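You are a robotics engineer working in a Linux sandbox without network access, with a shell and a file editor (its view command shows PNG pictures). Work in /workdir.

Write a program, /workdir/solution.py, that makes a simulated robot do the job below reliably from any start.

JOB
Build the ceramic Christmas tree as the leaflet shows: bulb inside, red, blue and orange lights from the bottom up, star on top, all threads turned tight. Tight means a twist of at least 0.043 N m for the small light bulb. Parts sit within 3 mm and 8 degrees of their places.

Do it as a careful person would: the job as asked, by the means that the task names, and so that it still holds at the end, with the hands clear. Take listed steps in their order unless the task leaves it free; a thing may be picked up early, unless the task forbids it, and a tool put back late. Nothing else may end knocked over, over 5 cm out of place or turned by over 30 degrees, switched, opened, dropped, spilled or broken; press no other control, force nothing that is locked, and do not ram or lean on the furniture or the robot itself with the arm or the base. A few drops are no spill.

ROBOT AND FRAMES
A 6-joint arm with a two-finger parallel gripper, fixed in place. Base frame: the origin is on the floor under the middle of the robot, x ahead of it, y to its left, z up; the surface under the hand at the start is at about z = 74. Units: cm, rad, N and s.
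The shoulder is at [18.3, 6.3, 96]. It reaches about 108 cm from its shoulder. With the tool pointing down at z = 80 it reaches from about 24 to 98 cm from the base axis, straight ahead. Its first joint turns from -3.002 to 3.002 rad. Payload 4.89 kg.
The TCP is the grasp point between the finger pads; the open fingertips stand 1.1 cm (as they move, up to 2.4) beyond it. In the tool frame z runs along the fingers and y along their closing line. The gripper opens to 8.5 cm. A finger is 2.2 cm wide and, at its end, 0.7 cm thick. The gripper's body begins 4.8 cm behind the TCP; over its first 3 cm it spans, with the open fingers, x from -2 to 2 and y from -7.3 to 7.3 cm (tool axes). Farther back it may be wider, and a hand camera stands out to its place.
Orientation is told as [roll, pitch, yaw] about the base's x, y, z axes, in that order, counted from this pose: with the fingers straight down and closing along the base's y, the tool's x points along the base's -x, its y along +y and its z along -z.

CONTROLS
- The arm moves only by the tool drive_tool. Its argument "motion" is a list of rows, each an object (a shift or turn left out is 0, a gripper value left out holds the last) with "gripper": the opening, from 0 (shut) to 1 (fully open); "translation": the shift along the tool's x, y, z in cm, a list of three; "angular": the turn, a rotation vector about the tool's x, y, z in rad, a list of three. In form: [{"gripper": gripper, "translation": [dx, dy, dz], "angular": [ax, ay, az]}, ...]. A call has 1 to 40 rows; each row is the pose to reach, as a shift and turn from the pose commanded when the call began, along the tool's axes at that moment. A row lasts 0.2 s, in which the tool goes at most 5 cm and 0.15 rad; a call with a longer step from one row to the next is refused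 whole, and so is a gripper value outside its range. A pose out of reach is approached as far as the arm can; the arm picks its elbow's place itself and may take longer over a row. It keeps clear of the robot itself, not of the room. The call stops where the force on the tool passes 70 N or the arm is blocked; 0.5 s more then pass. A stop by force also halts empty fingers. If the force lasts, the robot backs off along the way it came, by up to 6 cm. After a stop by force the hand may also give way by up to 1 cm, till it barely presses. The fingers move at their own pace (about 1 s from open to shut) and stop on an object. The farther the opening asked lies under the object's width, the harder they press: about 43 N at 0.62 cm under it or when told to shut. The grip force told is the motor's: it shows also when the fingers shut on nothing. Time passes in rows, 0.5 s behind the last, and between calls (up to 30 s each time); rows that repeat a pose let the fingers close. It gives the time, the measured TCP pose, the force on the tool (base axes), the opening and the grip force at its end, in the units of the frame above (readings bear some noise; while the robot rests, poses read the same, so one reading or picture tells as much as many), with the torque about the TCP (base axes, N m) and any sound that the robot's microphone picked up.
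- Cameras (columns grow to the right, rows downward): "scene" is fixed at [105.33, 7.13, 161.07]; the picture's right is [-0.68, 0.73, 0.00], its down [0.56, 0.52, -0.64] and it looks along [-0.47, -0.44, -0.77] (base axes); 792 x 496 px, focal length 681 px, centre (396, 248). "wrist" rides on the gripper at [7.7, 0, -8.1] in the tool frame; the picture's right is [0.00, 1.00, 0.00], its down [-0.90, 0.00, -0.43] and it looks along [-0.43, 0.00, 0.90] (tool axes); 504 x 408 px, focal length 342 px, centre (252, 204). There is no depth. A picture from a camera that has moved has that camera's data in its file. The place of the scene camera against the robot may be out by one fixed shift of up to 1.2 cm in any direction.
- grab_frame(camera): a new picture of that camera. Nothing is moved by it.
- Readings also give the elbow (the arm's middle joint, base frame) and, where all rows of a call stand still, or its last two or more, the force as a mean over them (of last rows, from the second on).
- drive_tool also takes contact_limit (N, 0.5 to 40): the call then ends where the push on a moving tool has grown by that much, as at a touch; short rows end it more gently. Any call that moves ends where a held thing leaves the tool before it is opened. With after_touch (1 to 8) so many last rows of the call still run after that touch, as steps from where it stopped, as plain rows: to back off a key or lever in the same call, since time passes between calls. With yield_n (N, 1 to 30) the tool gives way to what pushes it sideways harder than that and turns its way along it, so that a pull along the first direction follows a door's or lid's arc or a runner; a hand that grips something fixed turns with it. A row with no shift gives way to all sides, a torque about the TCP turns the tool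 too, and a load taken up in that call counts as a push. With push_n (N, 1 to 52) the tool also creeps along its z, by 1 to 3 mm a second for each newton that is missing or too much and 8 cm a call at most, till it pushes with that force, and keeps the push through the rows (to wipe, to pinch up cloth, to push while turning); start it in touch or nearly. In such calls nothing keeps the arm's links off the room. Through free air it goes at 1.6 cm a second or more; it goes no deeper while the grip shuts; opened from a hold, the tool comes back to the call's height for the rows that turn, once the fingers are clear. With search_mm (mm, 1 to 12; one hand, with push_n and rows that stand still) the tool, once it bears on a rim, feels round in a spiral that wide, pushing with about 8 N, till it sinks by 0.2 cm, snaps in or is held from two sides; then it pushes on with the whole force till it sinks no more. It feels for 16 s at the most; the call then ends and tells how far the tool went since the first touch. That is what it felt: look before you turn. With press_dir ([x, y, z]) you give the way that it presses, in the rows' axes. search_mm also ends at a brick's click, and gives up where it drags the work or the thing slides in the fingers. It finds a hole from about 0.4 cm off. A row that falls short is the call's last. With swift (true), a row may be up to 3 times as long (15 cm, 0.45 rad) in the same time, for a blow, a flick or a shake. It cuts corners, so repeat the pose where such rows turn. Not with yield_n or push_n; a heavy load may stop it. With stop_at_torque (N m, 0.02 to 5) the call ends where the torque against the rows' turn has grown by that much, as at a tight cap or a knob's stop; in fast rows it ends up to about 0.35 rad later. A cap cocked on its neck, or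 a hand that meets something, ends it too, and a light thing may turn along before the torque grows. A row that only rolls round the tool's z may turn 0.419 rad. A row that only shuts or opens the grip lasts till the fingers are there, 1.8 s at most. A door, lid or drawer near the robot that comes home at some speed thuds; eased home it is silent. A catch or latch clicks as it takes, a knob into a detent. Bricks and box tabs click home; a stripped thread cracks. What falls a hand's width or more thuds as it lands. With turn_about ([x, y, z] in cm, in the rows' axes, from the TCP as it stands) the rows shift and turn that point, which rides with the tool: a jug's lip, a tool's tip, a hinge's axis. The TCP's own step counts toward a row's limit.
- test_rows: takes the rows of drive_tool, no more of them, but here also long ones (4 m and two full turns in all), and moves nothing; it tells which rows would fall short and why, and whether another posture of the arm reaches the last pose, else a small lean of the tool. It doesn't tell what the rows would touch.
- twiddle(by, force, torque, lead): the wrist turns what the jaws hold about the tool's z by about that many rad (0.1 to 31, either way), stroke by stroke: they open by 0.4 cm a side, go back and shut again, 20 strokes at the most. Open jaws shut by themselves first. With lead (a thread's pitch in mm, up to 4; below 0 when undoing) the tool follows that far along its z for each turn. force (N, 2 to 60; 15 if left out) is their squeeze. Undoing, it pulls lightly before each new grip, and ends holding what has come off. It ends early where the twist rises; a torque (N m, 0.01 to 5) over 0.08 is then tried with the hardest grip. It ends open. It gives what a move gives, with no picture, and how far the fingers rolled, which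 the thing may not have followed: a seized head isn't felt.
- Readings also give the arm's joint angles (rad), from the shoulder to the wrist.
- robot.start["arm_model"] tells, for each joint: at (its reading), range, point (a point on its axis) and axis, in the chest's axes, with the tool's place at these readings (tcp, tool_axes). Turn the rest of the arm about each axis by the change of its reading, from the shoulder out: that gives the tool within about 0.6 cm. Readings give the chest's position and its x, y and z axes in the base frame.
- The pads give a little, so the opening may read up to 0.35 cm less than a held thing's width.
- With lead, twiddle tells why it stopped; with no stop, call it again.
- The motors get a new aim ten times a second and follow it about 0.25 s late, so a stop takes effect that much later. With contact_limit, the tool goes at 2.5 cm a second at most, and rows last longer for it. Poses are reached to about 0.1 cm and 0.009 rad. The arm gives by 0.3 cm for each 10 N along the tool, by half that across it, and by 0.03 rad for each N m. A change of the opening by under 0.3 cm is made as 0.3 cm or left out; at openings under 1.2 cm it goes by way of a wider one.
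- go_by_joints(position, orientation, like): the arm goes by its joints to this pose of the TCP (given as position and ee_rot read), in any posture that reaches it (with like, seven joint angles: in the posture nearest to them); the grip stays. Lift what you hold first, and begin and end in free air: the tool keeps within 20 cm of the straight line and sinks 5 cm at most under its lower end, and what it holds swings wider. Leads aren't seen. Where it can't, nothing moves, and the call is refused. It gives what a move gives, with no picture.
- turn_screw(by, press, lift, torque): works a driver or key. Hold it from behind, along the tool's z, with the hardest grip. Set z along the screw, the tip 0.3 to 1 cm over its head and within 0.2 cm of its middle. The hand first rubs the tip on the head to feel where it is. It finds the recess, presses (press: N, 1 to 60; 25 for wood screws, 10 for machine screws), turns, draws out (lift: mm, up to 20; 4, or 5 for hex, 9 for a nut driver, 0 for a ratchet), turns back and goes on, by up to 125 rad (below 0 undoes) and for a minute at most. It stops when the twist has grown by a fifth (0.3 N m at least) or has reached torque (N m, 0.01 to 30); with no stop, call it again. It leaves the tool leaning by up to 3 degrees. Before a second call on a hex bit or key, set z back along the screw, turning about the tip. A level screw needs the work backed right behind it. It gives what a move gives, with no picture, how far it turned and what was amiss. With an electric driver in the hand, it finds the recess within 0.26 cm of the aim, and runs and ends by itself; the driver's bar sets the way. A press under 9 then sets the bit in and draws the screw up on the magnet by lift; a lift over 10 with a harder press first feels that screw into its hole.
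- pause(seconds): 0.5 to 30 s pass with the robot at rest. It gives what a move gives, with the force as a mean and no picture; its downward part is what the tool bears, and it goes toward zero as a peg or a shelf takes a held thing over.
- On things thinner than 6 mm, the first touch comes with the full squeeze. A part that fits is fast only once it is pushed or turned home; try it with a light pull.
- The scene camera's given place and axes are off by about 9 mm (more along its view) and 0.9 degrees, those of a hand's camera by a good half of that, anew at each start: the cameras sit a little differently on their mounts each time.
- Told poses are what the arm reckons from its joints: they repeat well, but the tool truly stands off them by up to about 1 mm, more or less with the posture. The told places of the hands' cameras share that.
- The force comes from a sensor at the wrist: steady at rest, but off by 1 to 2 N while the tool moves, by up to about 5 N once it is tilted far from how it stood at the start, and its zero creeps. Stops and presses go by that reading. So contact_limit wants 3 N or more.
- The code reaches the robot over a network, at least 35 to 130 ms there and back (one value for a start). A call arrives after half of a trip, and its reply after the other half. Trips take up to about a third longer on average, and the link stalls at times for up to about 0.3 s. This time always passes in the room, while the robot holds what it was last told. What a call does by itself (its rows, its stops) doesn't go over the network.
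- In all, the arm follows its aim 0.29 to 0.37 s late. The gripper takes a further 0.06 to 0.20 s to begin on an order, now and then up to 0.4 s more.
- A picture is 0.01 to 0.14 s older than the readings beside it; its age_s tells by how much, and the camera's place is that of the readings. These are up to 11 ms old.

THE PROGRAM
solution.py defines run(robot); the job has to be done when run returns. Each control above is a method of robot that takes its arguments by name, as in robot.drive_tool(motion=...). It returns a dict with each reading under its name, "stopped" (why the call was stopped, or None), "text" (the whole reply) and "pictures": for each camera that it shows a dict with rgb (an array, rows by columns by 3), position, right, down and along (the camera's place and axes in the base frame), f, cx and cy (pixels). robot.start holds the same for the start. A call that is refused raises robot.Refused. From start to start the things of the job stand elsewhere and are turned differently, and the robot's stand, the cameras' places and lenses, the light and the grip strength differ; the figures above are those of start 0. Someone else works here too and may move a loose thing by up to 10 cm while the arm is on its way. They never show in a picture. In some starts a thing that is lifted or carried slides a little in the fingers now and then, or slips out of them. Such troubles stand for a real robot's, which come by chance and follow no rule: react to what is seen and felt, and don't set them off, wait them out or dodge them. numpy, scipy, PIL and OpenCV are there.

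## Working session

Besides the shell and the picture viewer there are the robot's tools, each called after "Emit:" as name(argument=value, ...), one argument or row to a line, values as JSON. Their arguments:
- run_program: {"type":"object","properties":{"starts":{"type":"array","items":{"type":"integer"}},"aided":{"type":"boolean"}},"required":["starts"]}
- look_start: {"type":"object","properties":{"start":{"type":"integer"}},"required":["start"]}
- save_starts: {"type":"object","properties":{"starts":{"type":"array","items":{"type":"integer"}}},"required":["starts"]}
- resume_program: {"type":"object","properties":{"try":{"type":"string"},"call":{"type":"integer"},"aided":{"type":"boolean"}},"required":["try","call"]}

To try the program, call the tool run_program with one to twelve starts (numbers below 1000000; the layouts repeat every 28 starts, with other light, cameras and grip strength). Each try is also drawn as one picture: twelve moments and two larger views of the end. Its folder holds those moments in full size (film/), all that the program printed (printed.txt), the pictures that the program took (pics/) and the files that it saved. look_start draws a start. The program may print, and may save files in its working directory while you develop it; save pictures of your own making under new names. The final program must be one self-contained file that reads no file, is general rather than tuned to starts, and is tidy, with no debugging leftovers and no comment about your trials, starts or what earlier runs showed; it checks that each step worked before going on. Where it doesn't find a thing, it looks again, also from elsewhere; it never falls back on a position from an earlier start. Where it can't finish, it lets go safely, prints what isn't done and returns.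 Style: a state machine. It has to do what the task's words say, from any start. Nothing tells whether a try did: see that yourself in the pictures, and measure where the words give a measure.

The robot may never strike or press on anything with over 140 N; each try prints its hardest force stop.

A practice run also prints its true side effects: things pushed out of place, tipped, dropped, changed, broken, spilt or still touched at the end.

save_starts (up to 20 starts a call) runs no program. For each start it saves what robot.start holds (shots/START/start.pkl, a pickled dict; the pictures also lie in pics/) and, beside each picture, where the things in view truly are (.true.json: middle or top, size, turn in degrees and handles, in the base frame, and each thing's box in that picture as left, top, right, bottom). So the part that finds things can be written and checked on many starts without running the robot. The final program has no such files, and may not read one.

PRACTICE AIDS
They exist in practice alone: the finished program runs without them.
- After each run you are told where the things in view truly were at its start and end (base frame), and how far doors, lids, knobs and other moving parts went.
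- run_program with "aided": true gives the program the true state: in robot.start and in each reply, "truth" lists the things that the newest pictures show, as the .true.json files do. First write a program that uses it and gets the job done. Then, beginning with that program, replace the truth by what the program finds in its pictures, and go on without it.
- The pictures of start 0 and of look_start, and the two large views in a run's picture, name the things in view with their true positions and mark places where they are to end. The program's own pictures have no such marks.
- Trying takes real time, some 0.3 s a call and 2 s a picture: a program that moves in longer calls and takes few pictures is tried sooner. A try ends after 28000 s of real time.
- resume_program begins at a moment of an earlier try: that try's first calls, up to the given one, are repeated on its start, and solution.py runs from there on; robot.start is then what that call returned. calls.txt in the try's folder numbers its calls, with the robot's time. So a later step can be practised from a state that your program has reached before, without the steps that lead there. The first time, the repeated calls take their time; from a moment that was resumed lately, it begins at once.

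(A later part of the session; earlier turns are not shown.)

Emit:
run_program(
  starts=[1150,1121,1158,1140,1061,1149,1018,1024,1085],
)

```text
start 1150: the program ran to its end; ended at 1041 s after 471 calls; force stops 0; side effects: none; picture: runs/061_start1150/film.png
truly, at the start (base frame, cm): ceramic tree foot middle [67.4, -51.9, 76.8], turned 24.0 degrees; ceramic tree middle [94.4, -48.7, 83.9], turned 167.0 degrees; red peg light middle [55.8, -36.0, 75.9], turned -8.0 degrees; red peg light middle [63.6, -34.9, 75.9], turned 44.0 degrees; red peg light middle [47.0, -51.0, 76.7], turned -146.0 degrees; red peg light middle [36.3, -29.9, 75.9], turned -142.0 degrees; blue peg light middle [29.4, -57.0, 75.9], turned -166.0 degrees; blue peg light middle [56.8, -65.1, 75.9], turned -16.0 degrees; blue peg light middle [80.6, -47.5, 75.9], turned 61.0 degrees; blue peg light middle [28.1, -45.9, 75.9], turned 169.0 degrees; orange peg light middle [44.9, -60.5, 75.9], turned 113.0 degrees; orange peg light middle [25.3, -40.0, 75.9], turned -27.0 degrees; orange peg light middle [30.0, -27.3, 75.9], turned 107.0 degrees; orange peg light middle [61.9, -27.2, 75.9], turned -148.0 degrees; tree star middle [51.2, -60.1, 78.1], turned -176.0 degrees; small light bulb middle [47.4, -29.4, 75.1], turned 145.0 degrees
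truly, at the end (base frame, cm): ceramic tree middle [63.4, -49.4, 87.5], turned 150.0 degrees; red peg light middle [67.5, -42.2, 81.9], turned -82.0 degrees; red peg light middle [56.1, -45.2, 81.9], turned 59.0 degrees; red peg light middle [70.6, -53.6, 81.9], turned -75.0 degrees; red peg light middle [59.3, -56.6, 81.9], turned 9.0 degrees; blue peg light middle [57.1, -48.7, 86.9], turned -60.0 degrees; blue peg light middle [69.6, -50.2, 86.9], turned -146.0 degrees; blue peg light middle [62.6, -55.6, 86.9], turned -82.0 degrees; blue peg light middle [64.1, -43.1, 86.9], turned -175.0 degrees; orange peg light middle [59.2, -50.6, 91.5], turned -176.0 degrees; orange peg light middle [62.2, -45.2, 91.5], turned 22.0 degrees; orange peg light middle [67.6, -48.3, 91.5], turned 100.0 degrees; orange peg light middle [64.5, -53.6, 91.5], turned -8.0 degrees; tree star middle [63.3, -49.5, 99.6], turned 147.0 degrees; star holder middle [51.2, -60.1, 75.0], turned -176.0 degrees; peg light holder middle [41.5, -43.5, 75.0], turned 180.0 degrees
[471] The tree is built.
cpu 75 calls 471

start 1121: the program ran to its end; ended at 1321 s after 596 calls; force stops 0; side effects: none; picture: runs/061_start1121/film.png
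truly, at the start (base frame, cm): ceramic tree foot middle [64.9, -60.7, 76.8], turned -173.0 degrees; ceramic tree middle [89.8, -62.8, 83.9], turned -72.0 degrees; red peg light middle [61.0, -40.0, 75.9], turned 145.0 degrees; red peg light middle [63.9, -72.9, 75.9], turned 39.0 degrees; red peg light middle [44.5, -66.8, 75.9], turned 138.0 degrees; red peg light middle [51.7, -50.7, 75.9], turned 157.0 degrees; blue peg light middle [53.4, -43.4, 75.9], turned -40.0 degrees; blue peg light middle [66.7, -47.3, 75.9], turned 162.0 degrees; blue peg light middle [49.5, -66.4, 75.9], turned -131.0 degrees; blue peg light middle [53.0, -60.8, 75.9], turned 65.0 degrees; orange peg light middle [57.7, -46.5, 75.9], turned 10.0 degrees; orange peg light middle [57.7, -49.9, 75.9], turned -41.0 degrees; orange peg light middle [61.9, -47.8, 75.9], turned -153.0 degrees; orange peg light middle [46.4, -62.1, 75.9], turned -112.0 degrees; tree star middle [46.2, -75.2, 78.1], turned 154.0 degrees; small light bulb middle [58.9, -73.8, 75.1], turned 134.0 degrees
truly, at the end (base frame, cm): ceramic tree foot middle [56.8, -58.3, 76.8], turned -173.0 degrees; ceramic tree middle [56.7, -58.3, 87.5], turned -120.0 degrees; red peg light middle [49.4, -54.2, 81.9], turned 161.0 degrees; red peg light middle [60.9, -51.1, 81.9], turned -70.0 degrees; red peg light middle [52.5, -65.6, 81.9], turned -94.0 degrees; red peg light middle [63.9, -62.5, 81.9], turned 0.0 degrees; blue peg light middle [50.4, -57.5, 86.9], turned 8.0 degrees; blue peg light middle [57.5, -52.1, 86.9], turned 131.0 degrees; blue peg light middle [55.9, -64.6, 86.9], turned 9.0 degrees; blue peg light middle [62.9, -59.1, 86.9], turned -54.0 degrees; orange peg light middle [55.5, -54.1, 91.5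], turned 25.0 degrees; orange peg light middle [60.9, -57.2, 91.5], turned -139.0 degrees; orange peg light middle [52.4, -59.5, 91.5], turned -60.0 degrees; orange peg light middle [57.8, -62.6, 91.5], turned 72.0 degrees; tree star middle [56.7, -58.3, 99.6], turned 151.0 degrees; star holder middle [46.2, -75.2, 75.0], turned 154.0 degrees
[596] The tree is built.
cpu 108 calls 596

start 1158: the program ran to its end; ended at 1188 s after 537 calls; force stops 0; side effects: none; picture: runs/061_start1158/film.png
truly, at the start (base frame, cm): ceramic tree foot middle [64.4, -59.1, 76.8], turned -86.0 degrees; ceramic tree middle [88.1, -56.3, 83.9], turned -3.0 degrees; tree star middle [38.9, -68.6, 78.1], turned -155.0 degrees; small light bulb middle [29.3, -84.4, 75.1], turned 80.0 degrees
truly, at the end (base frame, cm): ceramic tree foot middle [64.8, -50.8, 76.8], turned -87.0 degrees; ceramic tree middle [64.9, -50.8, 87.5], turned -30.0 degrees; red peg light middle [72.1, -55.0, 81.9], turned 87.0 degrees; red peg light middle [69.1, -43.6, 81.9], turned -57.0 degrees; red peg light middle [57.7, -46.5, 81.9], turned 94.0 degrees; red peg light middle [60.6, -58.0, 81.9], turned -156.0 degrees; blue peg light middle [65.7, -44.6, 86.9], turned -151.0 degrees; blue peg light middle [58.7, -49.9, 86.9], turned -81.0 degrees; blue peg light middle [71.1, -51.6, 86.9], turned 129.0 degrees; blue peg light middle [64.0, -57.0, 86.9], turned 166.0 degrees; orange peg light middle [60.6, -51.8, 91.5], turned 4.0 degrees; orange peg light middle [65.9, -55.1, 91.5], turned -93.0 degrees; orange peg light middle [63.8, -46.5, 91.5], turned -25.0 degrees; orange peg light middle [69.2, -49.7, 91.5], turned 155.0 degrees; tree star middle [64.9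, -50.8, 99.6], turned -30.0 degrees
[537] The tree is built.
cpu 83 calls 537

start 1140: the program ran to its end; ended at 1219 s after 568 calls; force stops 0; side effects: none; picture: runs/061_start1140/film.png
truly, at the start (base frame, cm): ceramic tree foot middle [65.2, -60.9, 76.8], turned -173.0 degrees; ceramic tree middle [87.1, -53.7, 83.9], turned 168.0 degrees; red peg light middle [54.3, -58.6, 75.9], turned -18.0 degrees; red peg light middle [52.4, -63.8, 75.9], turned 30.0 degrees; red peg light middle [49.0, -74.5, 75.9], turned -41.0 degrees; red peg light middle [20.9, -62.8, 75.9], turned -58.0 degrees; blue peg light middle [20.9, -51.5, 75.9], turned 2.0 degrees; blue peg light middle [50.1, -57.7, 75.9], turned -11.0 degrees; blue peg light middle [51.9, -46.9, 75.9], turned -62.0 degrees; blue peg light middle [60.2, -45.3, 75.9], turned 162.0 degrees; orange peg light middle [38.3, -61.4, 76.6], turned 87.0 degrees; orange peg light middle [62.1, -74.6, 75.9], turned -52.0 degrees; orange peg light middle [45.3, -43.0, 75.9], turned 131.0 degrees; orange peg light middle [28.6, -78.8, 75.9], turned -90.0 degrees; tree star middle [42.3, -68.0, 78.1], turned 152.0 degrees; small light bulb middle [19.9, -39.7, 75.1], turned -58.0 degrees
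truly, at the end (base frame, cm): ceramic tree foot middle [62.2, -52.5, 76.8], turned -177.0 degrees; ceramic tree middle [62.2, -52.6, 87.5], turned 150.0 degrees; red peg light middle [69.5, -56.7, 81.9], turned 161.0 degrees; red peg light middle [55.0, -48.5, 81.9], turned 45.0 degrees; red peg light middle [58.1, -59.9, 81.9], turned 86.0 degrees; red peg light middle [66.4, -45.4, 81.9], turned -66.0 degrees; blue peg light middle [55.9, -51.9, 86.9], turned 107.0 degrees; blue peg light middle [63.1, -46.4, 86.9], turned -62.0 degrees; blue peg light middle [61.4, -58.8, 86.9], turned 77.0 degrees; blue peg light middle [68.5, -53.4, 86.9], turned 34.0 degrees; orange peg light middle [63.4, -56.9, 91.5], turned -121.0 degrees; orange peg light middle [66.5, -51.5, 91.5], turned -160.0 degrees; orange peg light middle [61.1, -48.4, 91.5], turned 114.0 degrees; orange peg light middle [57.9, -53.8, 91.5], turned 4.0 degrees; tree star middle [62.2, -52.6, 99.6], turned 150.0 degrees; star holder middle [42.3, -68.0, 75.0], turned 152.0 degrees
[568] The tree is built.
cpu 87 calls 568

start 1061: the program ran to its end; ended at 1426 s after 661 calls; force stops 0; side effects: none; picture: runs/061_start1061/film.png
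truly, at the start (base frame, cm): ceramic tree foot middle [58.7, -14.4, 76.8], turned 3.0 degrees; ceramic tree middle [57.8, 13.7, 83.9], turned 112.0 degrees; red peg light middle [57.8, -25.3, 75.9], turned -76.0 degrees; red peg light middle [61.0, -29.2, 75.9], turned 4.0 degrees; red peg light middle [54.9, -32.0, 75.9], turned 179.0 degrees; red peg light middle [47.3, -15.3, 75.9], turned 158.0 degrees; blue peg light middle [38.1, -49.4, 75.9], turned 6.0 degrees; blue peg light middle [39.7, -18.8, 75.9], turned -113.0 degrees; blue peg light middle [69.6, -28.6, 75.9], turned 136.0 degrees; blue peg light middle [75.3, -19.0, 75.9], turned -81.0 degrees; orange peg light middle [75.5, -29.4, 75.9], turned 24.0 degrees; orange peg light middle [36.9, -35.9, 75.9], turned -135.0 degrees; orange peg light middle [52.2, -56.4, 75.9], turned -86.0 degrees; orange peg light middle [68.9, -32.9, 75.9], turned 175.0 degrees; tree star middle [67.0, -39.8, 78.1], turned -95.0 degrees; small light bulb middle [77.0, -47.8, 75.1], turned 65.0 degrees
truly, at the end (base frame, cm): ceramic tree foot middle [58.7, -14.4, 76.8], turned -3.0 degrees; ceramic tree middle [58.8, -14.3, 87.5], turned 75.0 degrees; red peg light middle [66.7, -16.4, 81.9], turned 161.0 degrees; red peg light middle [56.7, -22.3, 81.9], turned 67.0 degrees; red peg light middle [50.8, -12.2, 81.9], turned -151.0 degrees; red peg light middle [60.9, -6.3, 81.9], turned -170.0 degrees; blue peg light middle [59.6, -20.5, 86.9], turned 172.0 degrees; blue peg light middle [58.0, -8.1, 86.9], turned -83.0 degrees; blue peg light middle [65.0, -13.5, 86.9], turned -25.0 degrees; blue peg light middle [52.6, -15.2, 86.9], turned 39.0 degrees; orange peg light middle [62.6, -12.2, 91.5], turned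 -92.0 degrees; orange peg light middle [60.9, -18.1, 91.5], turned 52.0 degrees; orange peg light middle [55.0, -16.5, 91.5], turned 0.0 degrees; orange peg light middle [56.6, -10.6, 91.5], turned 161.0 degrees; tree star middle [58.8, -14.3, 99.6], turned -16.0 degrees; star holder middle [67.0, -39.8, 75.0], turned -95.0 degrees
[180] fit_light: the red light is not where it was
[282] fit_light: no free way for the arm
[661] The tree is built.
cpu 155 calls 661

start 1149: the program ran to its end; ended at 1222 s after 572 calls; force stops 0; side effects: none; picture: runs/061_start1149/film.png
truly, at the start (base frame, cm): ceramic tree foot middle [64.9, -60.7, 76.8], turned -173.0 degrees; ceramic tree middle [89.8, -62.8, 83.9], turned -72.0 degrees; red peg light middle [61.0, -40.0, 75.9], turned 145.0 degrees; red peg light middle [63.9, -72.9, 75.9], turned 39.0 degrees; red peg light middle [44.5, -66.8, 75.9], turned 138.0 degrees; red peg light middle [51.7, -50.7, 75.9], turned 157.0 degrees; blue peg light middle [53.4, -43.4, 75.9], turned -40.0 degrees; blue peg light middle [66.7, -47.3, 75.9], turned 162.0 degrees; blue peg light middle [49.5, -66.4, 75.9], turned -131.0 degrees; blue peg light middle [53.0, -60.8, 75.9], turned 65.0 degrees; orange peg light middle [57.7, -46.5, 75.9], turned 10.0 degrees; orange peg light middle [57.7, -49.9, 75.9], turned -41.0 degrees; orange peg light middle [61.9, -47.8, 75.9], turned -153.0 degrees; orange peg light middle [46.4, -62.1, 75.9], turned -112.0 degrees; tree star middle [46.2, -75.2, 78.1], turned 154.0 degrees; small light bulb middle [58.9, -73.8, 75.1], turned 134.0 degrees
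truly, at the end (base frame, cm): ceramic tree foot middle [57.2, -58.5, 76.8], turned -173.0 degrees; ceramic tree middle [57.2, -58.6, 87.5], turned -120.0 degrees; red peg light middle [53.1, -65.7, 81.9], turned -110.0 degrees; red peg light middle [61.4, -51.3, 81.9], turned -70.0 degrees; red peg light middle [50.0, -54.4, 81.9], turned 170.0 degrees; red peg light middle [64.4, -62.6, 81.9], turned -15.0 degrees; blue peg light middle [51.0, -57.7, 86.9], turned 8.0 degrees; blue peg light middle [58.1, -52.3, 86.9], turned 131.0 degrees; blue peg light middle [56.4, -64.7, 86.9], turned -3.0 degrees; orange peg light middle [56.1, -54.3, 91.5], turned -8.0 degrees; orange peg light middle [61.4, -57.4, 91.5], turned -138.0 degrees; orange peg light middle [53.0, -59.7, 91.5], turned -60.0 degrees; orange peg light middle [58.3, -62.8, 91.5], turned 71.0 degrees; tree star middle [57.2, -58.5, 99.6], turned 150.0 degrees; star holder middle [46.2, -75.2, 75.0], turned 154.0 degrees; peg light holder middle [36.5, -53.5, 75.0], turned 180.0 degrees
[572] The tree is built.
cpu 97 calls 572

start 1018: the program ran to its end; ended at 1252 s after 553 calls; force stops 0; side effects: none; picture: runs/061_start1018/film.png
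truly, at the start (base frame, cm): ceramic tree foot middle [64.4, -59.1, 76.8], turned -86.0 degrees; ceramic tree middle [88.1, -56.3, 83.9], turned -3.0 degrees; red peg light middle [20.4, -38.3, 75.9], turned -147.0 degrees; red peg light middle [19.1, -57.3, 75.9], turned -27.0 degrees; red peg light middle [25.4, -78.6, 75.9], turned 34.0 degrees; red peg light middle [53.2, -52.6, 75.9], turned 122.0 degrees; blue peg light middle [42.1, -54.3, 76.7], turned 127.0 degrees; blue peg light middle [41.5, -90.4, 75.9], turned -140.0 degrees; blue peg light middle [15.2, -51.5, 75.9], turned -134.0 degrees; blue peg light middle [49.5, -53.8, 75.9], turned 17.0 degrees; orange peg light middle [17.2, -63.1, 75.9], turned -100.0 degrees; orange peg light middle [59.4, -45.4, 75.9], turned 93.0 degrees; orange peg light middle [20.9, -62.1, 75.9], turned -39.0 degrees; orange peg light middle [51.9, -45.8, 75.9], turned -96.0 degrees; tree star middle [38.9, -68.6, 78.1], turned -155.0 degrees; small light bulb middle [29.3, -84.4, 75.1], turned 80.0 degrees
truly, at the end (base frame, cm): ceramic tree foot middle [63.3, -53.0, 76.8], turned -70.0 degrees; ceramic tree middle [63.2, -53.0, 87.5], turned -30.0 degrees; red peg light middle [59.0, -60.3, 81.9], turned 48.0 degrees; red peg light middle [56.0, -48.9, 81.9], turned 33.0 degrees; red peg light middle [67.3, -45.8, 81.9], turned 5.0 degrees; red peg light middle [70.3, -57.1, 81.9], turned -38.0 degrees; blue peg light middle [62.4, -59.3, 86.9], turned 18.0 degrees; blue peg light middle [57.0, -52.2, 86.9], turned -80.0 degrees; blue peg light middle [69.4, -53.8, 86.9], turned 129.0 degrees; blue peg light middle [64.0, -46.8, 86.9], turned -13.0 degrees; orange peg light middle [62.0, -48.8, 91.5],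 turned -40.0 degrees; orange peg light middle [64.3, -57.2, 91.5], turned -94.0 degrees; orange peg light middle [58.9, -54.2, 91.5], turned 65.0 degrees; orange peg light middle [67.4, -51.9, 91.5], turned 154.0 degrees; tree star middle [63.1, -53.0, 99.6], turned -30.0 degrees; star holder middle [38.9, -68.6, 75.0], turned -155.0 degrees
[105] move_foot: the foot is not where it was
[553] The tree is built.
cpu 109 calls 553

start 1024: the program ran to its end; ended at 1325 s after 601 calls; force stops 0; side effects: none; picture: runs/061_start1024/film.png
truly, at the start (base frame, cm): ceramic tree foot middle [67.3, -58.2, 76.8], turned -144.0 degrees; ceramic tree middle [91.3, -49.8, 83.9], turned -75.0 degrees; red peg light middle [71.0, -37.2, 75.9], turned -41.0 degrees; red peg light middle [45.5, -67.3, 75.9], turned 5.0 degrees; red peg light middle [77.4, -45.1, 75.9], turned 26.0 degrees; blue peg light middle [47.9, -72.5, 75.9], turned -62.0 degrees; blue peg light middle [53.5, -39.4, 75.9], turned 25.0 degrees; blue peg light middle [65.1, -43.3, 75.9], turned -174.0 degrees; blue peg light middle [43.0, -62.0, 75.9], turned -150.0 degrees; orange peg light middle [37.5, -31.6, 75.9], turned -9.0 degrees; orange peg light middle [47.9, -33.1, 75.9], turned -3.0 degrees; orange peg light middle [67.7, -72.3, 75.9], turned 169.0 degrees; orange peg light middle [41.0, -36.2, 75.9], turned -53.0 degrees; tree star middle [51.6, -65.0, 78.1], turned -170.0 degrees; small light bulb middle [26.4, -60.6, 75.1], turned -48.0 degrees; peg light holder middle [41.5, -48.5, 75.0], turned 180.0 degrees
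truly, at the end (base frame, cm): ceramic tree foot middle [61.2, -54.1, 76.8], turned -144.0 degrees; ceramic tree middle [61.1, -54.2, 87.5], turned -120.0 degrees; red peg light middle [68.3, -58.4, 81.9], turned 160.0 degrees; red peg light middle [56.9, -61.5, 81.9], turned 78.0 degrees; red peg light middle [65.2, -47.0, 81.9], turned -70.0 degrees; red peg light middle [53.8, -50.1, 81.9], turned 41.0 degrees; blue peg light middle [61.9, -48.0, 86.9], turned -69.0 degrees; blue peg light middle [60.3, -60.5, 86.9], turned 158.0 degrees; blue peg light middle [67.4, -55.0, 86.9], turned 42.0 degrees; blue peg light middle [54.8, -53.4, 86.9], turned -85.0 degrees; orange peg light middle [62.2, -58.5, 91.5], turned 165.0 degrees; orange peg light middle [56.8, -55.4, 91.5], turned 68.0 degrees; orange peg light middle [59.9, -50.0, 91.5], turned 118.0 degrees; orange peg light middle [65.3, -53.0, 91.5], turned -161.0 degrees; tree star middle [61.0, -54.2, 99.6], turned 150.0 degrees; star holder middle [51.6, -65.1, 75.0], turned -170.0 degrees
[7] survey: the leaflet is not to be seen
[219] place_tree: the tree is not where it was
[601] The tree is built.
cpu 107 calls 601

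start 1085: the program ran to its end; ended at 990 s after 453 calls; force stops 0; side effects: none; picture: runs/061_start1085/film.png
truly, at the start (base frame, cm): ceramic tree foot middle [60.8, -53.6, 76.8], turned -82.0 degrees; ceramic tree middle [90.5, -48.9, 83.9], turned -175.0 degrees; red peg light middle [40.4, -28.7, 75.9], turned -6.0 degrees; red peg light middle [37.8, -32.1, 75.9], turned 46.0 degrees; red peg light middle [54.9, -34.2, 75.9], turned 63.0 degrees; red peg light middle [33.5, -27.4, 75.9], turned -56.0 degrees; blue peg light middle [71.4, -29.9, 75.9], turned -6.0 degrees; blue peg light middle [62.6, -42.3, 75.9], turned -34.0 degrees; blue peg light middle [48.6, -76.3, 75.9], turned 115.0 degrees; blue peg light middle [72.3, -40.6, 75.9], turned -8.0 degrees; orange peg light middle [22.8, -47.0, 75.9], turned -102.0 degrees; orange peg light middle [54.6, -41.6, 75.9], turned -175.0 degrees; orange peg light middle [75.8, -51.1, 75.9], turned 116.0 degrees; orange peg light middle [61.2, -36.3, 75.9], turned 21.0 degrees; tree star middle [46.2, -56.8, 78.1], turned -175.0 degrees; small light bulb middle [48.8, -30.7, 75.1], turned 148.0 degrees
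truly, at the end (base frame, cm): ceramic tree foot middle [60.7, -53.6, 76.8], turned -84.0 degrees; ceramic tree middle [60.8, -53.7, 87.5], turned 149.0 degrees; red peg light middle [56.6, -60.9, 81.9], turned 109.0 degrees; red peg light middle [65.2, -46.6, 81.9], turned -8.0 degrees; red peg light middle [53.7, -49.5, 81.9], turned 76.0 degrees; blue peg light middle [54.7, -52.8, 86.9], turned 18.0 degrees; blue peg light middle [60.0, -60.0, 86.9], turned 69.0 degrees; blue peg light middle [61.8, -47.5, 86.9], turned 85.0 degrees; blue peg light middle [67.1, -54.6, 86.9], turned -151.0 degrees; orange peg light middle [56.6, -54.7, 91.5], turned 70.0 degrees; orange peg light middle [65.1, -52.6, 91.5], turned 75.0 degrees; orange peg light middle [59.8, -49.5, 91.5], turned 96.0 degrees; orange peg light middle [61.9, -58.0, 91.5], turned 171.0 degrees; tree star middle [60.9, -53.7, 99.6], turned 149.0 degrees; star holder middle [46.2, -56.8, 75.0], turned -175.0 degrees; tree leaflet middle [79.7, -75.8, 87.3], turned 172.0 degrees
[453] The tree is built.
cpu 72 calls 453
```

```bash
cd /workdir; cd dev; python lastpics.py 061_start1149 061_start1085; cat lastpics.py | head -30
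```

```text
"""lastpics.py RUN... : the last wrist pictures (final check of the tree) -> /tmp/a.png"""
import sys,glob,cv2,numpy as np
rows=[]
for run in sys.argv[1:]:
    f=sorted(glob.glob(f'/workdir/runs/{run}/pics/*wrist.png'))[-6:-2]
    ims=[cv2.resize(cv2.imread(x),None,fx=0.8,fy=0.8,interpolation=cv2.INTER_AREA) for x in f]
    cv2.putText(ims[0],run,(5,20),0,0.6,(0,255,255),2)
    rows.append(np.hstack(ims))
cv2.imwrite('/tmp/a.png',np.vstack(rows))
```

View /tmp/a.png

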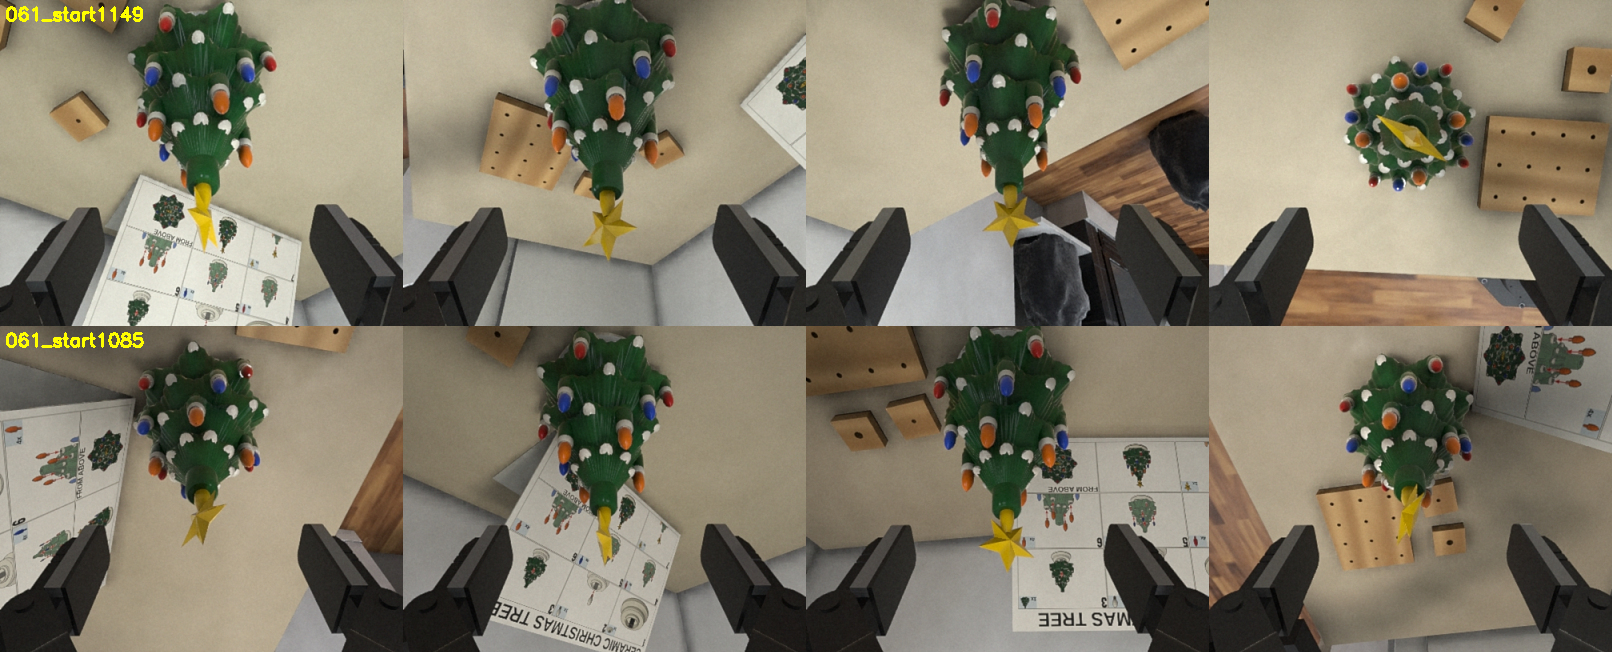

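```bash
cd /workdir; sed -n 25,135p src/c_vision.py; cat src/d_arm.py
```

```text
    cv2.fillConvexPoly(canvas, hull, 1, shift=4)


class Camera:
    """What is learnt about a camera: how it sits on its mount, and its colour balance."""

    def __init__(self):
        self.mount = Pose()
        self.gain = np.ones(3, np.float32)

    def balance(self, pictures, samples):
        """Scale the channels so that the table, which most samples show, gets its usual colour."""
        samples = samples[samples[:, 1] > 60][::len(samples) // 1000 + 1]
        if len(samples) < 10:
            return
        guesses = np.stack(chroma(samples), 1)
        crowds = cKDTree(guesses).query_ball_point(guesses, 0.04, return_length=True)
        middle = guesses[np.argmax(crowds)]
        shade = 0.6 * np.median(samples[norm(guesses - middle) < 0.04, 1])
        pixels = np.vstack([cv2.blur(picture.rgb, (5, 5))[::6, ::6].reshape(-1, 3)
                            for picture in pictures] + [samples]).astype(np.float32)
        colours = np.stack(chroma(pixels), 1)
        for _ in range(3):
            table = (norm(colours - middle) < 0.04) & (pixels[:, 1] > shade)
            middle = np.median(colours[table], 0)
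        red, blue = np.exp(TABLE_CHROMA - middle)
        self.gain = np.float32([red, 1.0, blue]) * TABLE_BRIGHTNESS / np.median(pixels[table, 1])
        for picture in pictures:
            picture.forget()


class Picture:
    """A picture with its camera's geometry and the colour masks drawn from it."""

    def __init__(self, data, camera, fingers=()):
        self.rgb, self.camera = data["rgb"], camera
        self.told = Pose(data["position"], np.c_[data["right"], data["down"], data["along"]])
        self.focal = data["f"]
        self.centre = np.array([data["cx"], data["cy"]]) - 0.5
        self.size = np.array(self.rgb.shape[1::-1])
        hidden = np.zeros(self.rgb.shape[:2], np.uint8)
        for corners in fingers:
            paint_hull(hidden, self.project(corners))
        self.hidden = hidden > 0
        self.forget()

    def forget(self):
        self._masks, self._contrasts = None, {}

    @property
    def pose(self):
        return self.told @ self.camera.mount

    def depth(self, points):
        return (self.pose.inverse() @ points)[..., 2]

    def project(self, points):
        local = self.pose.inverse() @ points
        return local[..., :2] / np.maximum(local[..., 2:], 0.5) * self.focal + self.centre

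    def rays(self, pixels):
        flat = (np.asarray(pixels, float) - self.centre) / self.focal
        return unit(np.concatenate([flat, np.ones_like(flat[..., :1])], -1) @ self.pose.R.T)

    def on_plane(self, pixels, z):
        rays, eye = self.rays(pixels), self.pose.p
        return eye + rays * ((z - eye[2]) / np.minimum(rays[..., 2:], -1e-3))

    def lookup(self, image, pixels):
        index = np.clip(np.round(pixels), 0, self.size - 1).astype(int)
        return image[index[..., 1], index[..., 0]]

    def open_at(self, pixels, margin=2):
        """Which pixels lie in the picture and clear of the fingers."""
        inside = ((pixels >= margin) & (pixels < self.size - margin)).all(-1)
        return inside & ~self.lookup(self.hidden, pixels)

    def shows(self, points, margin=2):
        return self.open_at(self.project(points), margin) & (self.depth(points) > 3.0)

    def balanced(self):
        return cv2.GaussianBlur(self.rgb.astype(np.float32), (0, 0), 0.6) * self.camera.gain

    def colours_at(self, points):
        return self.lookup(cv2.blur(self.rgb, (5, 5)), self.project(points[self.shows(points)]))

    def colours_round_lights(self):
        """The colours of the ground round small red, orange and blue spots, whatever the cast."""
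        ground = cv2.medianBlur(self.rgb, 21)
        a, b = np.subtract(chroma(cv2.blur(self.rgb, (3, 3))), chroma(ground))
        pale = norm(np.dstack(chroma(ground)) - TABLE_CHROMA) < 0.45
        return ground[pale & ((a > 0.6) | ((b > 0.6) & (a < 0.0)))]

    def mask(self, colour):
        if self._masks is None:
            image = self.balanced()
            (a, b), light = chroma(image), image[..., 1] / TABLE_BRIGHTNESS
            golden = (a > 0.03) & (a < 0.46)
            self._masks = {
                "table": (np.abs(a - 0.09) < 0.07) & (np.abs(b + 0.185) < 0.06) & (light > 0.3),
                "white": (np.abs(a - 0.02) < 0.09) & (b > -0.125) & (b < 0.1) & (light > 0.45),
                "paper": (np.abs(a - 0.04) < 0.09) & (b > -0.17) & (b < 0.05) & (light > 0.45),
                "wood": (a > 0.15) & (a < 0.46) & (b < -0.27) & (b > -0.8),
                "green": (a < -0.13) & (b < -0.06) & (light < 1.1),
                "dark": (light < 0.4) & (np.abs(a) < 0.3) & (np.abs(b) < 0.35),
                "red": (a > 0.62) & (b > -0.1 - 0.45 * a),
                "orange": (a > 0.43) & (b < -0.1 - 0.7 * a) & (b < -0.55) & (image[..., 0] > 70),
                "blue": (b > 0.3) & (b > a + 0.4) & (image[..., 2] > 30),
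                "yellow": golden & (b < -1.05),
                "brass": golden & (b < -0.42),
            }
# ---------------------------------------------------------------------------------------------
# The room that the arm takes
# ---------------------------------------------------------------------------------------------

ARM_BASE = np.array([6.0, 0.0, 96.0])
REACH = 110.0
UPPER_ARM, FOREARM = 42.5, 39.2
WRIST_SIDE, WRIST_BACK, HAND_LENGTH = 13.4, 10.0, 24.22
FULL_OPENING = 8.5
WRIST_CAMERA = Pose([7.7, 0.0, -8.1], np.array([[0.0, -0.902, -0.431], [1.0, 0.0, 0.0],
                                                [0.0, -0.431, 0.902]]))


def fingertip(opening):
    """How far the fingers stand out beyond the TCP."""
    return np.sqrt(5.7 ** 2 - (opening / 2 - 0.6) ** 2) - 3.3


def finger_pieces(opening):
    """Corner points of the convex pieces of both fingers, in the tool frame."""
    inner, tip = opening / 2, fingertip(opening)
    pad = [(inner, tip), (inner + 0.75, tip), (inner + 1.35, tip - 0.7), (inner, tip - 4.0),
           (inner + 1.35, tip - 4.0)]
    links = [(inner + 0.3, tip - 3.7), (inner + 3.5, tip - 4.0), (7.0, -6.0), (0.5, -6.0)]
    return [np.array([[x, side * y, z] for x in (-half, half) for y, z in piece])
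            for side in (-1, 1) for piece, half in ((pad, 1.1), (links, 1.95))]


@functools.lru_cache(maxsize=64)
def hand_balls(opening):
    """Spheres (x, y, z, radius) that cover the hand, in the tool frame."""
    inner, tip = opening / 2, fingertip(opening)
    knuckle, elbow = (inner + 2.6, tip - 4.9), (5.5 + 0.1 * opening, -6.2)
    finger = [((inner + 0.35, tip - 0.33), (inner + 0.35, tip - 3.4), 0.42, (-0.77, 0.0, 0.77)),
              ((inner + 0.85, tip - 1.2), (inner + 0.85, tip - 3.8), 0.6, (-0.58, 0.58)),
              ((inner + 1.2, tip - 4.6), knuckle, 1.15, (-1.1, 1.1)),
              (knuckle, elbow, 1.25, (-1.0, 1.0)),
              ((1.3, -6.0), (inner + 1.2, tip - 4.6), 1.15, (-1.1, 1.1)),
              ((1.2, -6.9), (4.8, -7.6), 2.4, (0.0,))]
    balls = [(x, side * y, z, radius) for start, end, radius, columns in finger
             for y, z in line(start, end, 1.3 * radius) for x in columns for side in (-1, 1)]
    balls += [(0.0, 0.0, z, 4.4) for z in (-11.2, -13.5)]
    balls += [(x, 0.0, z, 2.1) for x in (7.5, 9.0) for z in (-8.7, -10.2)] + [(5.2, 0, -12, 2.0)]
    balls += [(-4.2, y, z, 1.7) for y in (-0.9, 0.9) for z in (-8.9, -11.0)]
    return np.array(balls)


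class Posture:
    """How the arm stands for each of a list of tool poses."""

    LINK_RADIUS = 5.4

    def __init__(self, poses):
        self.p = np.array([pose.p for pose in poses])
        self.R = np.array([pose.R for pose in poses])
        axis = self.R[:, :, 2]
        wrist = self.p - HAND_LENGTH * axis
        distance = np.maximum(apart(wrist, ARM_BASE), WRIST_SIDE + 1.0)
        self.pan = bearing((wrist - ARM_BASE).T) - np.arcsin(WRIST_SIDE / distance)
        ahead = np.c_[np.cos(self.pan), np.sin(self.pan), np.zeros(len(poses))]
        left = np.cross(UP, ahead)
        back = unit(np.cross(left, axis))
        self.roll = -bearing(np.einsum("ni,nij->jn", back, self.R))
        corner = wrist + WRIST_BACK * back
        end = corner - WRIST_SIDE * left
        span = norm(end - ARM_BASE)
        rise = np.arctan2(end[:, 2] - ARM_BASE[2], np.sum((end - ARM_BASE) * ahead, 1)) + np.arccos(
            np.clip((UPPER_ARM ** 2 + span ** 2 - FOREARM ** 2) / (2 * UPPER_ARM * span), -1, 1))
        elbow = ARM_BASE + UPPER_ARM * (np.cos(rise)[:, None] * ahead + np.sin(rise)[:, None] * UP)
        self.links = np.stack([end + (elbow - end) * share for share in (0.15, 0.3, 0.45, 0.6)]
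                              + [corner - left * step for step in (0.0, 4.5, 9.0, 14.0)]
                              + [wrist + back * step for step in (5.0, 11.5)]
                              + [wrist + axis * step for step in (-1.5, 3.0, 7.0)], 1)
        # What is left, roughly in cm, before a joint limit or a singular posture is met.
        self.spare = np.min([UPPER_ARM + FOREARM - 0.6 - span, span - 22.0, distance - 24.0,
                             30.0 * (0.88 - np.abs(np.sum(axis * left, 1))),
                             15.0 * (2.95 - np.abs(self.roll))], 0)


class Fence:
    """The part of the floor plan in which no wall can stand: the table and a convex area."""

    CELL = 0.5
    CORNER = ARM_BASE[:2] - 160.0

    def __init__(self, table, area, margin):
        self.table = table
        plan = np.zeros((640, 640), np.uint8)
        for points in (table, area):
            paint_hull(plan, (points - self.CORNER) / self.CELL)
        inside, outside = (cv2.distanceTransform(part, cv2.DIST_L2, 5) for part in (plan, 1 - plan))
        self.depths = (inside - outside) * self.CELL - margin

    def depth(self, points):
        cells = np.clip((points[..., :2] - self.CORNER) / self.CELL + 0.5, 0, 639).astype(int)
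        return self.depths[cells[..., 1], cells[..., 0]]


class Obstacles:
    """Points on things, a level below which nothing may go, and a fence that keeps off walls."""

    FAR = 3.0

    def __init__(self, points, floor, fence):
        self.points, self.floor, self.fence = cKDTree(points), floor, fence

    def ball_gaps(self, centres, radii, raised=0.0):
        """The least gap for each row of spheres, up to FAR."""
        radii = np.broadcast_to(radii, centres.shape[1])
        gaps = np.minimum(centres[..., 2] - self.floor - raised, self.fence.depth(centres))
        for group in (radii < 1.5, radii >= 1.5):
            if group.any():
                gaps[:, group] = np.minimum(gaps[:, group], self.points.query(
                    centres[:, group], distance_upper_bound=radii[group].max() + self.FAR)[0])
        return np.minimum((gaps - radii).min(1), self.FAR)

    def gaps(self, poses, opening, load=None, raised=0.0):
        """The room left round arm, hand and load at each pose; -inf where it is out of reach."""
        posture, balls = Posture(poses), hand_balls(round(opening, 1))
        if load is not None:
            balls = np.vstack([balls, np.c_[load.pose @ load.kind.balls[:, :3],
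                                            load.kind.balls[:, 3]]])
        gaps, able = np.full(len(poses), -np.inf), posture.spare > 0
        if able.any():
            centres = posture.p[able, None] + balls[:, :3] @ posture.R[able].transpose(0, 2, 1)
            links = self.ball_gaps(posture.links[able], Posture.LINK_RADIUS, raised)
            gaps[able] = np.minimum(self.ball_gaps(centres, balls[:, 3], raised), links)
        return gaps

    def in_sight(self, eyes, targets, skip=1.5):
        """Whether each line of sight is free, up to `skip` before its target."""
        eyes, targets = np.broadcast_arrays(np.atleast_2d(eyes), np.atleast_2d(targets))
        steps = np.arange(skip, 30.0, 0.7)[:, None]
        spots = targets[:, None] + unit(eyes - targets)[:, None] * steps
        blocked = np.isfinite(self.points.query(spots, distance_upper_bound=0.55)[0])
        return ~(blocked & (steps[:, 0] < norm(eyes - targets)[:, None])).any(1)


# ---------------------------------------------------------------------------------------------
# Paths. A station is (x, y, z, heading, lean, side lean), the heading unwound as the wrist is.
# ---------------------------------------------------------------------------------------------

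def station(pose):
    posture = Posture([pose])
    heading, pitch, side = Rotation.from_matrix(pose.R @ FINGERS_DOWN).as_euler("ZYX")
    unwound = posture.pan[0] - posture.roll[0]
    return np.r_[pose.p, unwound + wrap(heading - unwound), -pitch, side]


def poses_at(stations):
    turns = Rotation.from_euler("ZYX", stations[:, 3:] * [1.0, -1.0, 1.0]).as_matrix()
    return [Pose(place, turn @ FINGERS_DOWN) for place, turn in zip(stations[:, :3], turns)]


def effort(a, b):
    """About how far the parts of the hand move between stations."""
    return norm((a - b) * [1.0, 1.0, 1.0, 9.0, 20.0, 20.0])


def detour_stations(start, goal, table, keep_lean):
    """Stations over both ends and round the middle of a way."""
    stations = []
    for end in (start, goal):
        inward = np.r_[unit((ARM_BASE - end[:3]) * [1.0, 1.0, 0.0]), 0.0, 0.0, 0.0]
        back = np.r_[-poses_at(end[None])[0].axis, 0.0, 0.0, 0.0]
        stations += [end + back * step for step in (4.0, 10.0)]
        stations += [end + np.eye(6)[2] * rise + inward * rise * slope
                     for rise in (2.5, 5.0, 9.0, 14.0, 20.0, 28.0) for slope in (0.0, 0.5)]
    spread = np.random.default_rng(0)
    for _ in range(110):
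        middle = start + (goal - start) * spread.uniform()
        middle[:2] += spread.normal(0.0, 11.0, 2)
        middle[2] = max(middle[2], table + spread.uniform(8.0, 36.0))
        if not keep_lean:
            middle[3] = start[3] + (goal[3] - start[3]) * spread.uniform()
            middle[4:] *= spread.integers(2)
        stations.append(middle)
    return np.array(stations)


def find_path(start, goal, obstacles, opening, load=None):
    """Stations that lead from one pose to another with room to spare, or None."""
    ends = np.array([station(start), station(goal)])
    keep_lean = load is not None and load.kind in (TREE, FOOT)

    def gaps(stations):
        return obstacles.gaps(poses_at(stations), opening, load, raised)

    def roomy(stations, margin):
        """Near a tight end less room is asked for."""
        away = effort(stations[:, None], ends)
        needed = np.minimum(at_ends + 0.5 * away, 0.85 * np.maximum(at_ends, 0) + 0.1 * away) - 0.1
        return (gaps(stations) >= np.minimum(needed.min(1), margin)) | (away[:, 0] < 1.5)

    bare = Obstacles(ARM_BASE[None], obstacles.floor, obstacles.fence)
    raised = np.clip(bare.gaps([start, goal], opening, load).min() - 0.5, 0.0, 2.5)
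    at_ends = gaps(ends)
    if not np.isfinite(at_ends[1]):
        return None
    at_ends[0] = at_ends[0] if np.isfinite(at_ends[0]) else 0.5
    detours = detour_stations(*ends, obstacles.floor, keep_lean)
    for margin in (2.0, 0.7):
        nodes = np.vstack([ends, detours[roomy(detours, margin)]])
        costs, passed = effort(nodes[:, None], nodes) + 6.0, set()
        if load is not None:    # what slips out should land on the table
            brink = np.clip(8.0 - depth_within(obstacles.fence.table, nodes[:, :3]), 0.0, 12.0)
            costs += 3.0 * (brink[:, None] + brink)
        for _ in range(300):
            lengths, towards = dijkstra(costs, indices=1, return_predecessors=True)
            if not np.isfinite(lengths[0]):
                break
            way = [0]
            while way[-1] != 1:
                way.append(towards[way[-1]])
            for a, b in zip(way, way[1:]):
                count = int(effort(nodes[a], nodes[b]) / 1.2) + 2
                if (a, b) not in passed and not roomy(np.linspace(nodes[a], nodes[b], count),
                                                      margin).all():
                    costs[a, b] = costs[b, a] = np.inf
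                    break
                passed.add((a, b))
            else:
                return nodes[way]
    return None


# ---------------------------------------------------------------------------------------------
# The arm
# ---------------------------------------------------------------------------------------------

class Arm:
    """Moves the hand, takes pictures and keeps the newest readings."""

    def __init__(self, robot):
        self.robot = robot
        self.camera, self.scene_camera = Camera(), Camera()
        self.load = None        # the Thing in the fingers, its pose in the tool frame
        self.aim = None         # the tool axes last commanded
        self.note(robot.start)

    def note(self, reply):
        turn = Rotation.from_euler("xyz", reply["ee_rot"]).as_matrix()
        self.pose = Pose(reply["position"], turn @ FINGERS_DOWN)
        self.opening = float(np.clip(reply["opening"], 0.0, FULL_OPENING))
        self.grip_force = reply["grip_force"]
        if self.aim is None or norm(rotation_vector(self.aim.T @ self.pose.R)) > 0.012:
            self.aim = self.pose.R
        return reply

    def follow(self, stations, pace, touch=None):
        """Go straight from station to station, `pace` cm a row. True if ended by a touch."""
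        poses = []
        for a, b in zip(stations, stations[1:]):
            count = int(max(norm((b - a)[:3]) / pace,
                            np.abs(b - a)[3:].sum() / min(0.135, 0.05 * pace))) + 1
            poses += poses_at(np.linspace(a, b, count + 1)[1:])
            poses += poses[-1:]
        poses += poses[-1:]
        origin = Pose(self.pose.p, self.aim)
        options = {} if touch is None else {"contact_limit": touch}
        while poses:
            rows, turn = [], np.zeros(3)
            while poses and len(rows) < 40 and norm(turn) < 2.8:
                last = poses.pop(0)
                step = origin.inverse() @ last
                turn = rotation_vector(step.R)
                rows.append({"translation": step.p.tolist(), "angular": turn.tolist()})
            origin, self.aim = last, last.R
            stop = self.note(self.robot.drive_tool(motion=rows, **options))["stopped"]
            if stop and touch is not None and "as was asked" in stop:
                return True
            if stop:
                raise Setback("the arm stopped: " + stop)
        return False

    def move(self, goal, pace=1.5, touch=None):
        return self.follow([station(Pose(self.pose.p, self.aim)), station(goal)], pace, touch)

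    def shift(self, offset, pace=1.5, touch=None):
        return self.move(Pose(self.pose.p + offset, self.aim), pace, touch=touch)

    def travel(self, goal, obstacles, opening=None):
        if not self.try_travel(goal, obstacles, opening):
            raise Setback("no free way for the arm")

    def try_travel(self, goal, obstacles, opening=None):
        """Go to a pose by a way that keeps clear of everything; False if there is none."""
        if opening is not None and opening < self.opening - 0.3:
            self.grip(opening)
        path = find_path(self.pose, goal, obstacles, self.opening, self.load)
        if path is None:
            return False
        heavy = self.load is not None and self.load.kind in (TREE, FOOT)
        self.follow(path, 1.8 if heavy else 4.4 if self.load is None else 3.5)
        if opening is not None and opening > self.opening + 0.3:
            self.grip(opening)
        return True

    def grip(self, opening):
        self.note(self.robot.drive_tool(motion=[{"gripper": opening / FULL_OPENING}] * 2))

    def picture(self):
        data = self.robot.grab_frame(camera="wrist")["pictures"]["wrist"]
        fingers = [self.pose @ piece for piece in finger_pieces(self.opening)]
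        return Picture(data, self.camera, fingers)

    def scene_picture(self):
        data = self.robot.grab_frame(camera="scene")["pictures"]["scene"]
        return Picture(data, self.scene_camera)
```

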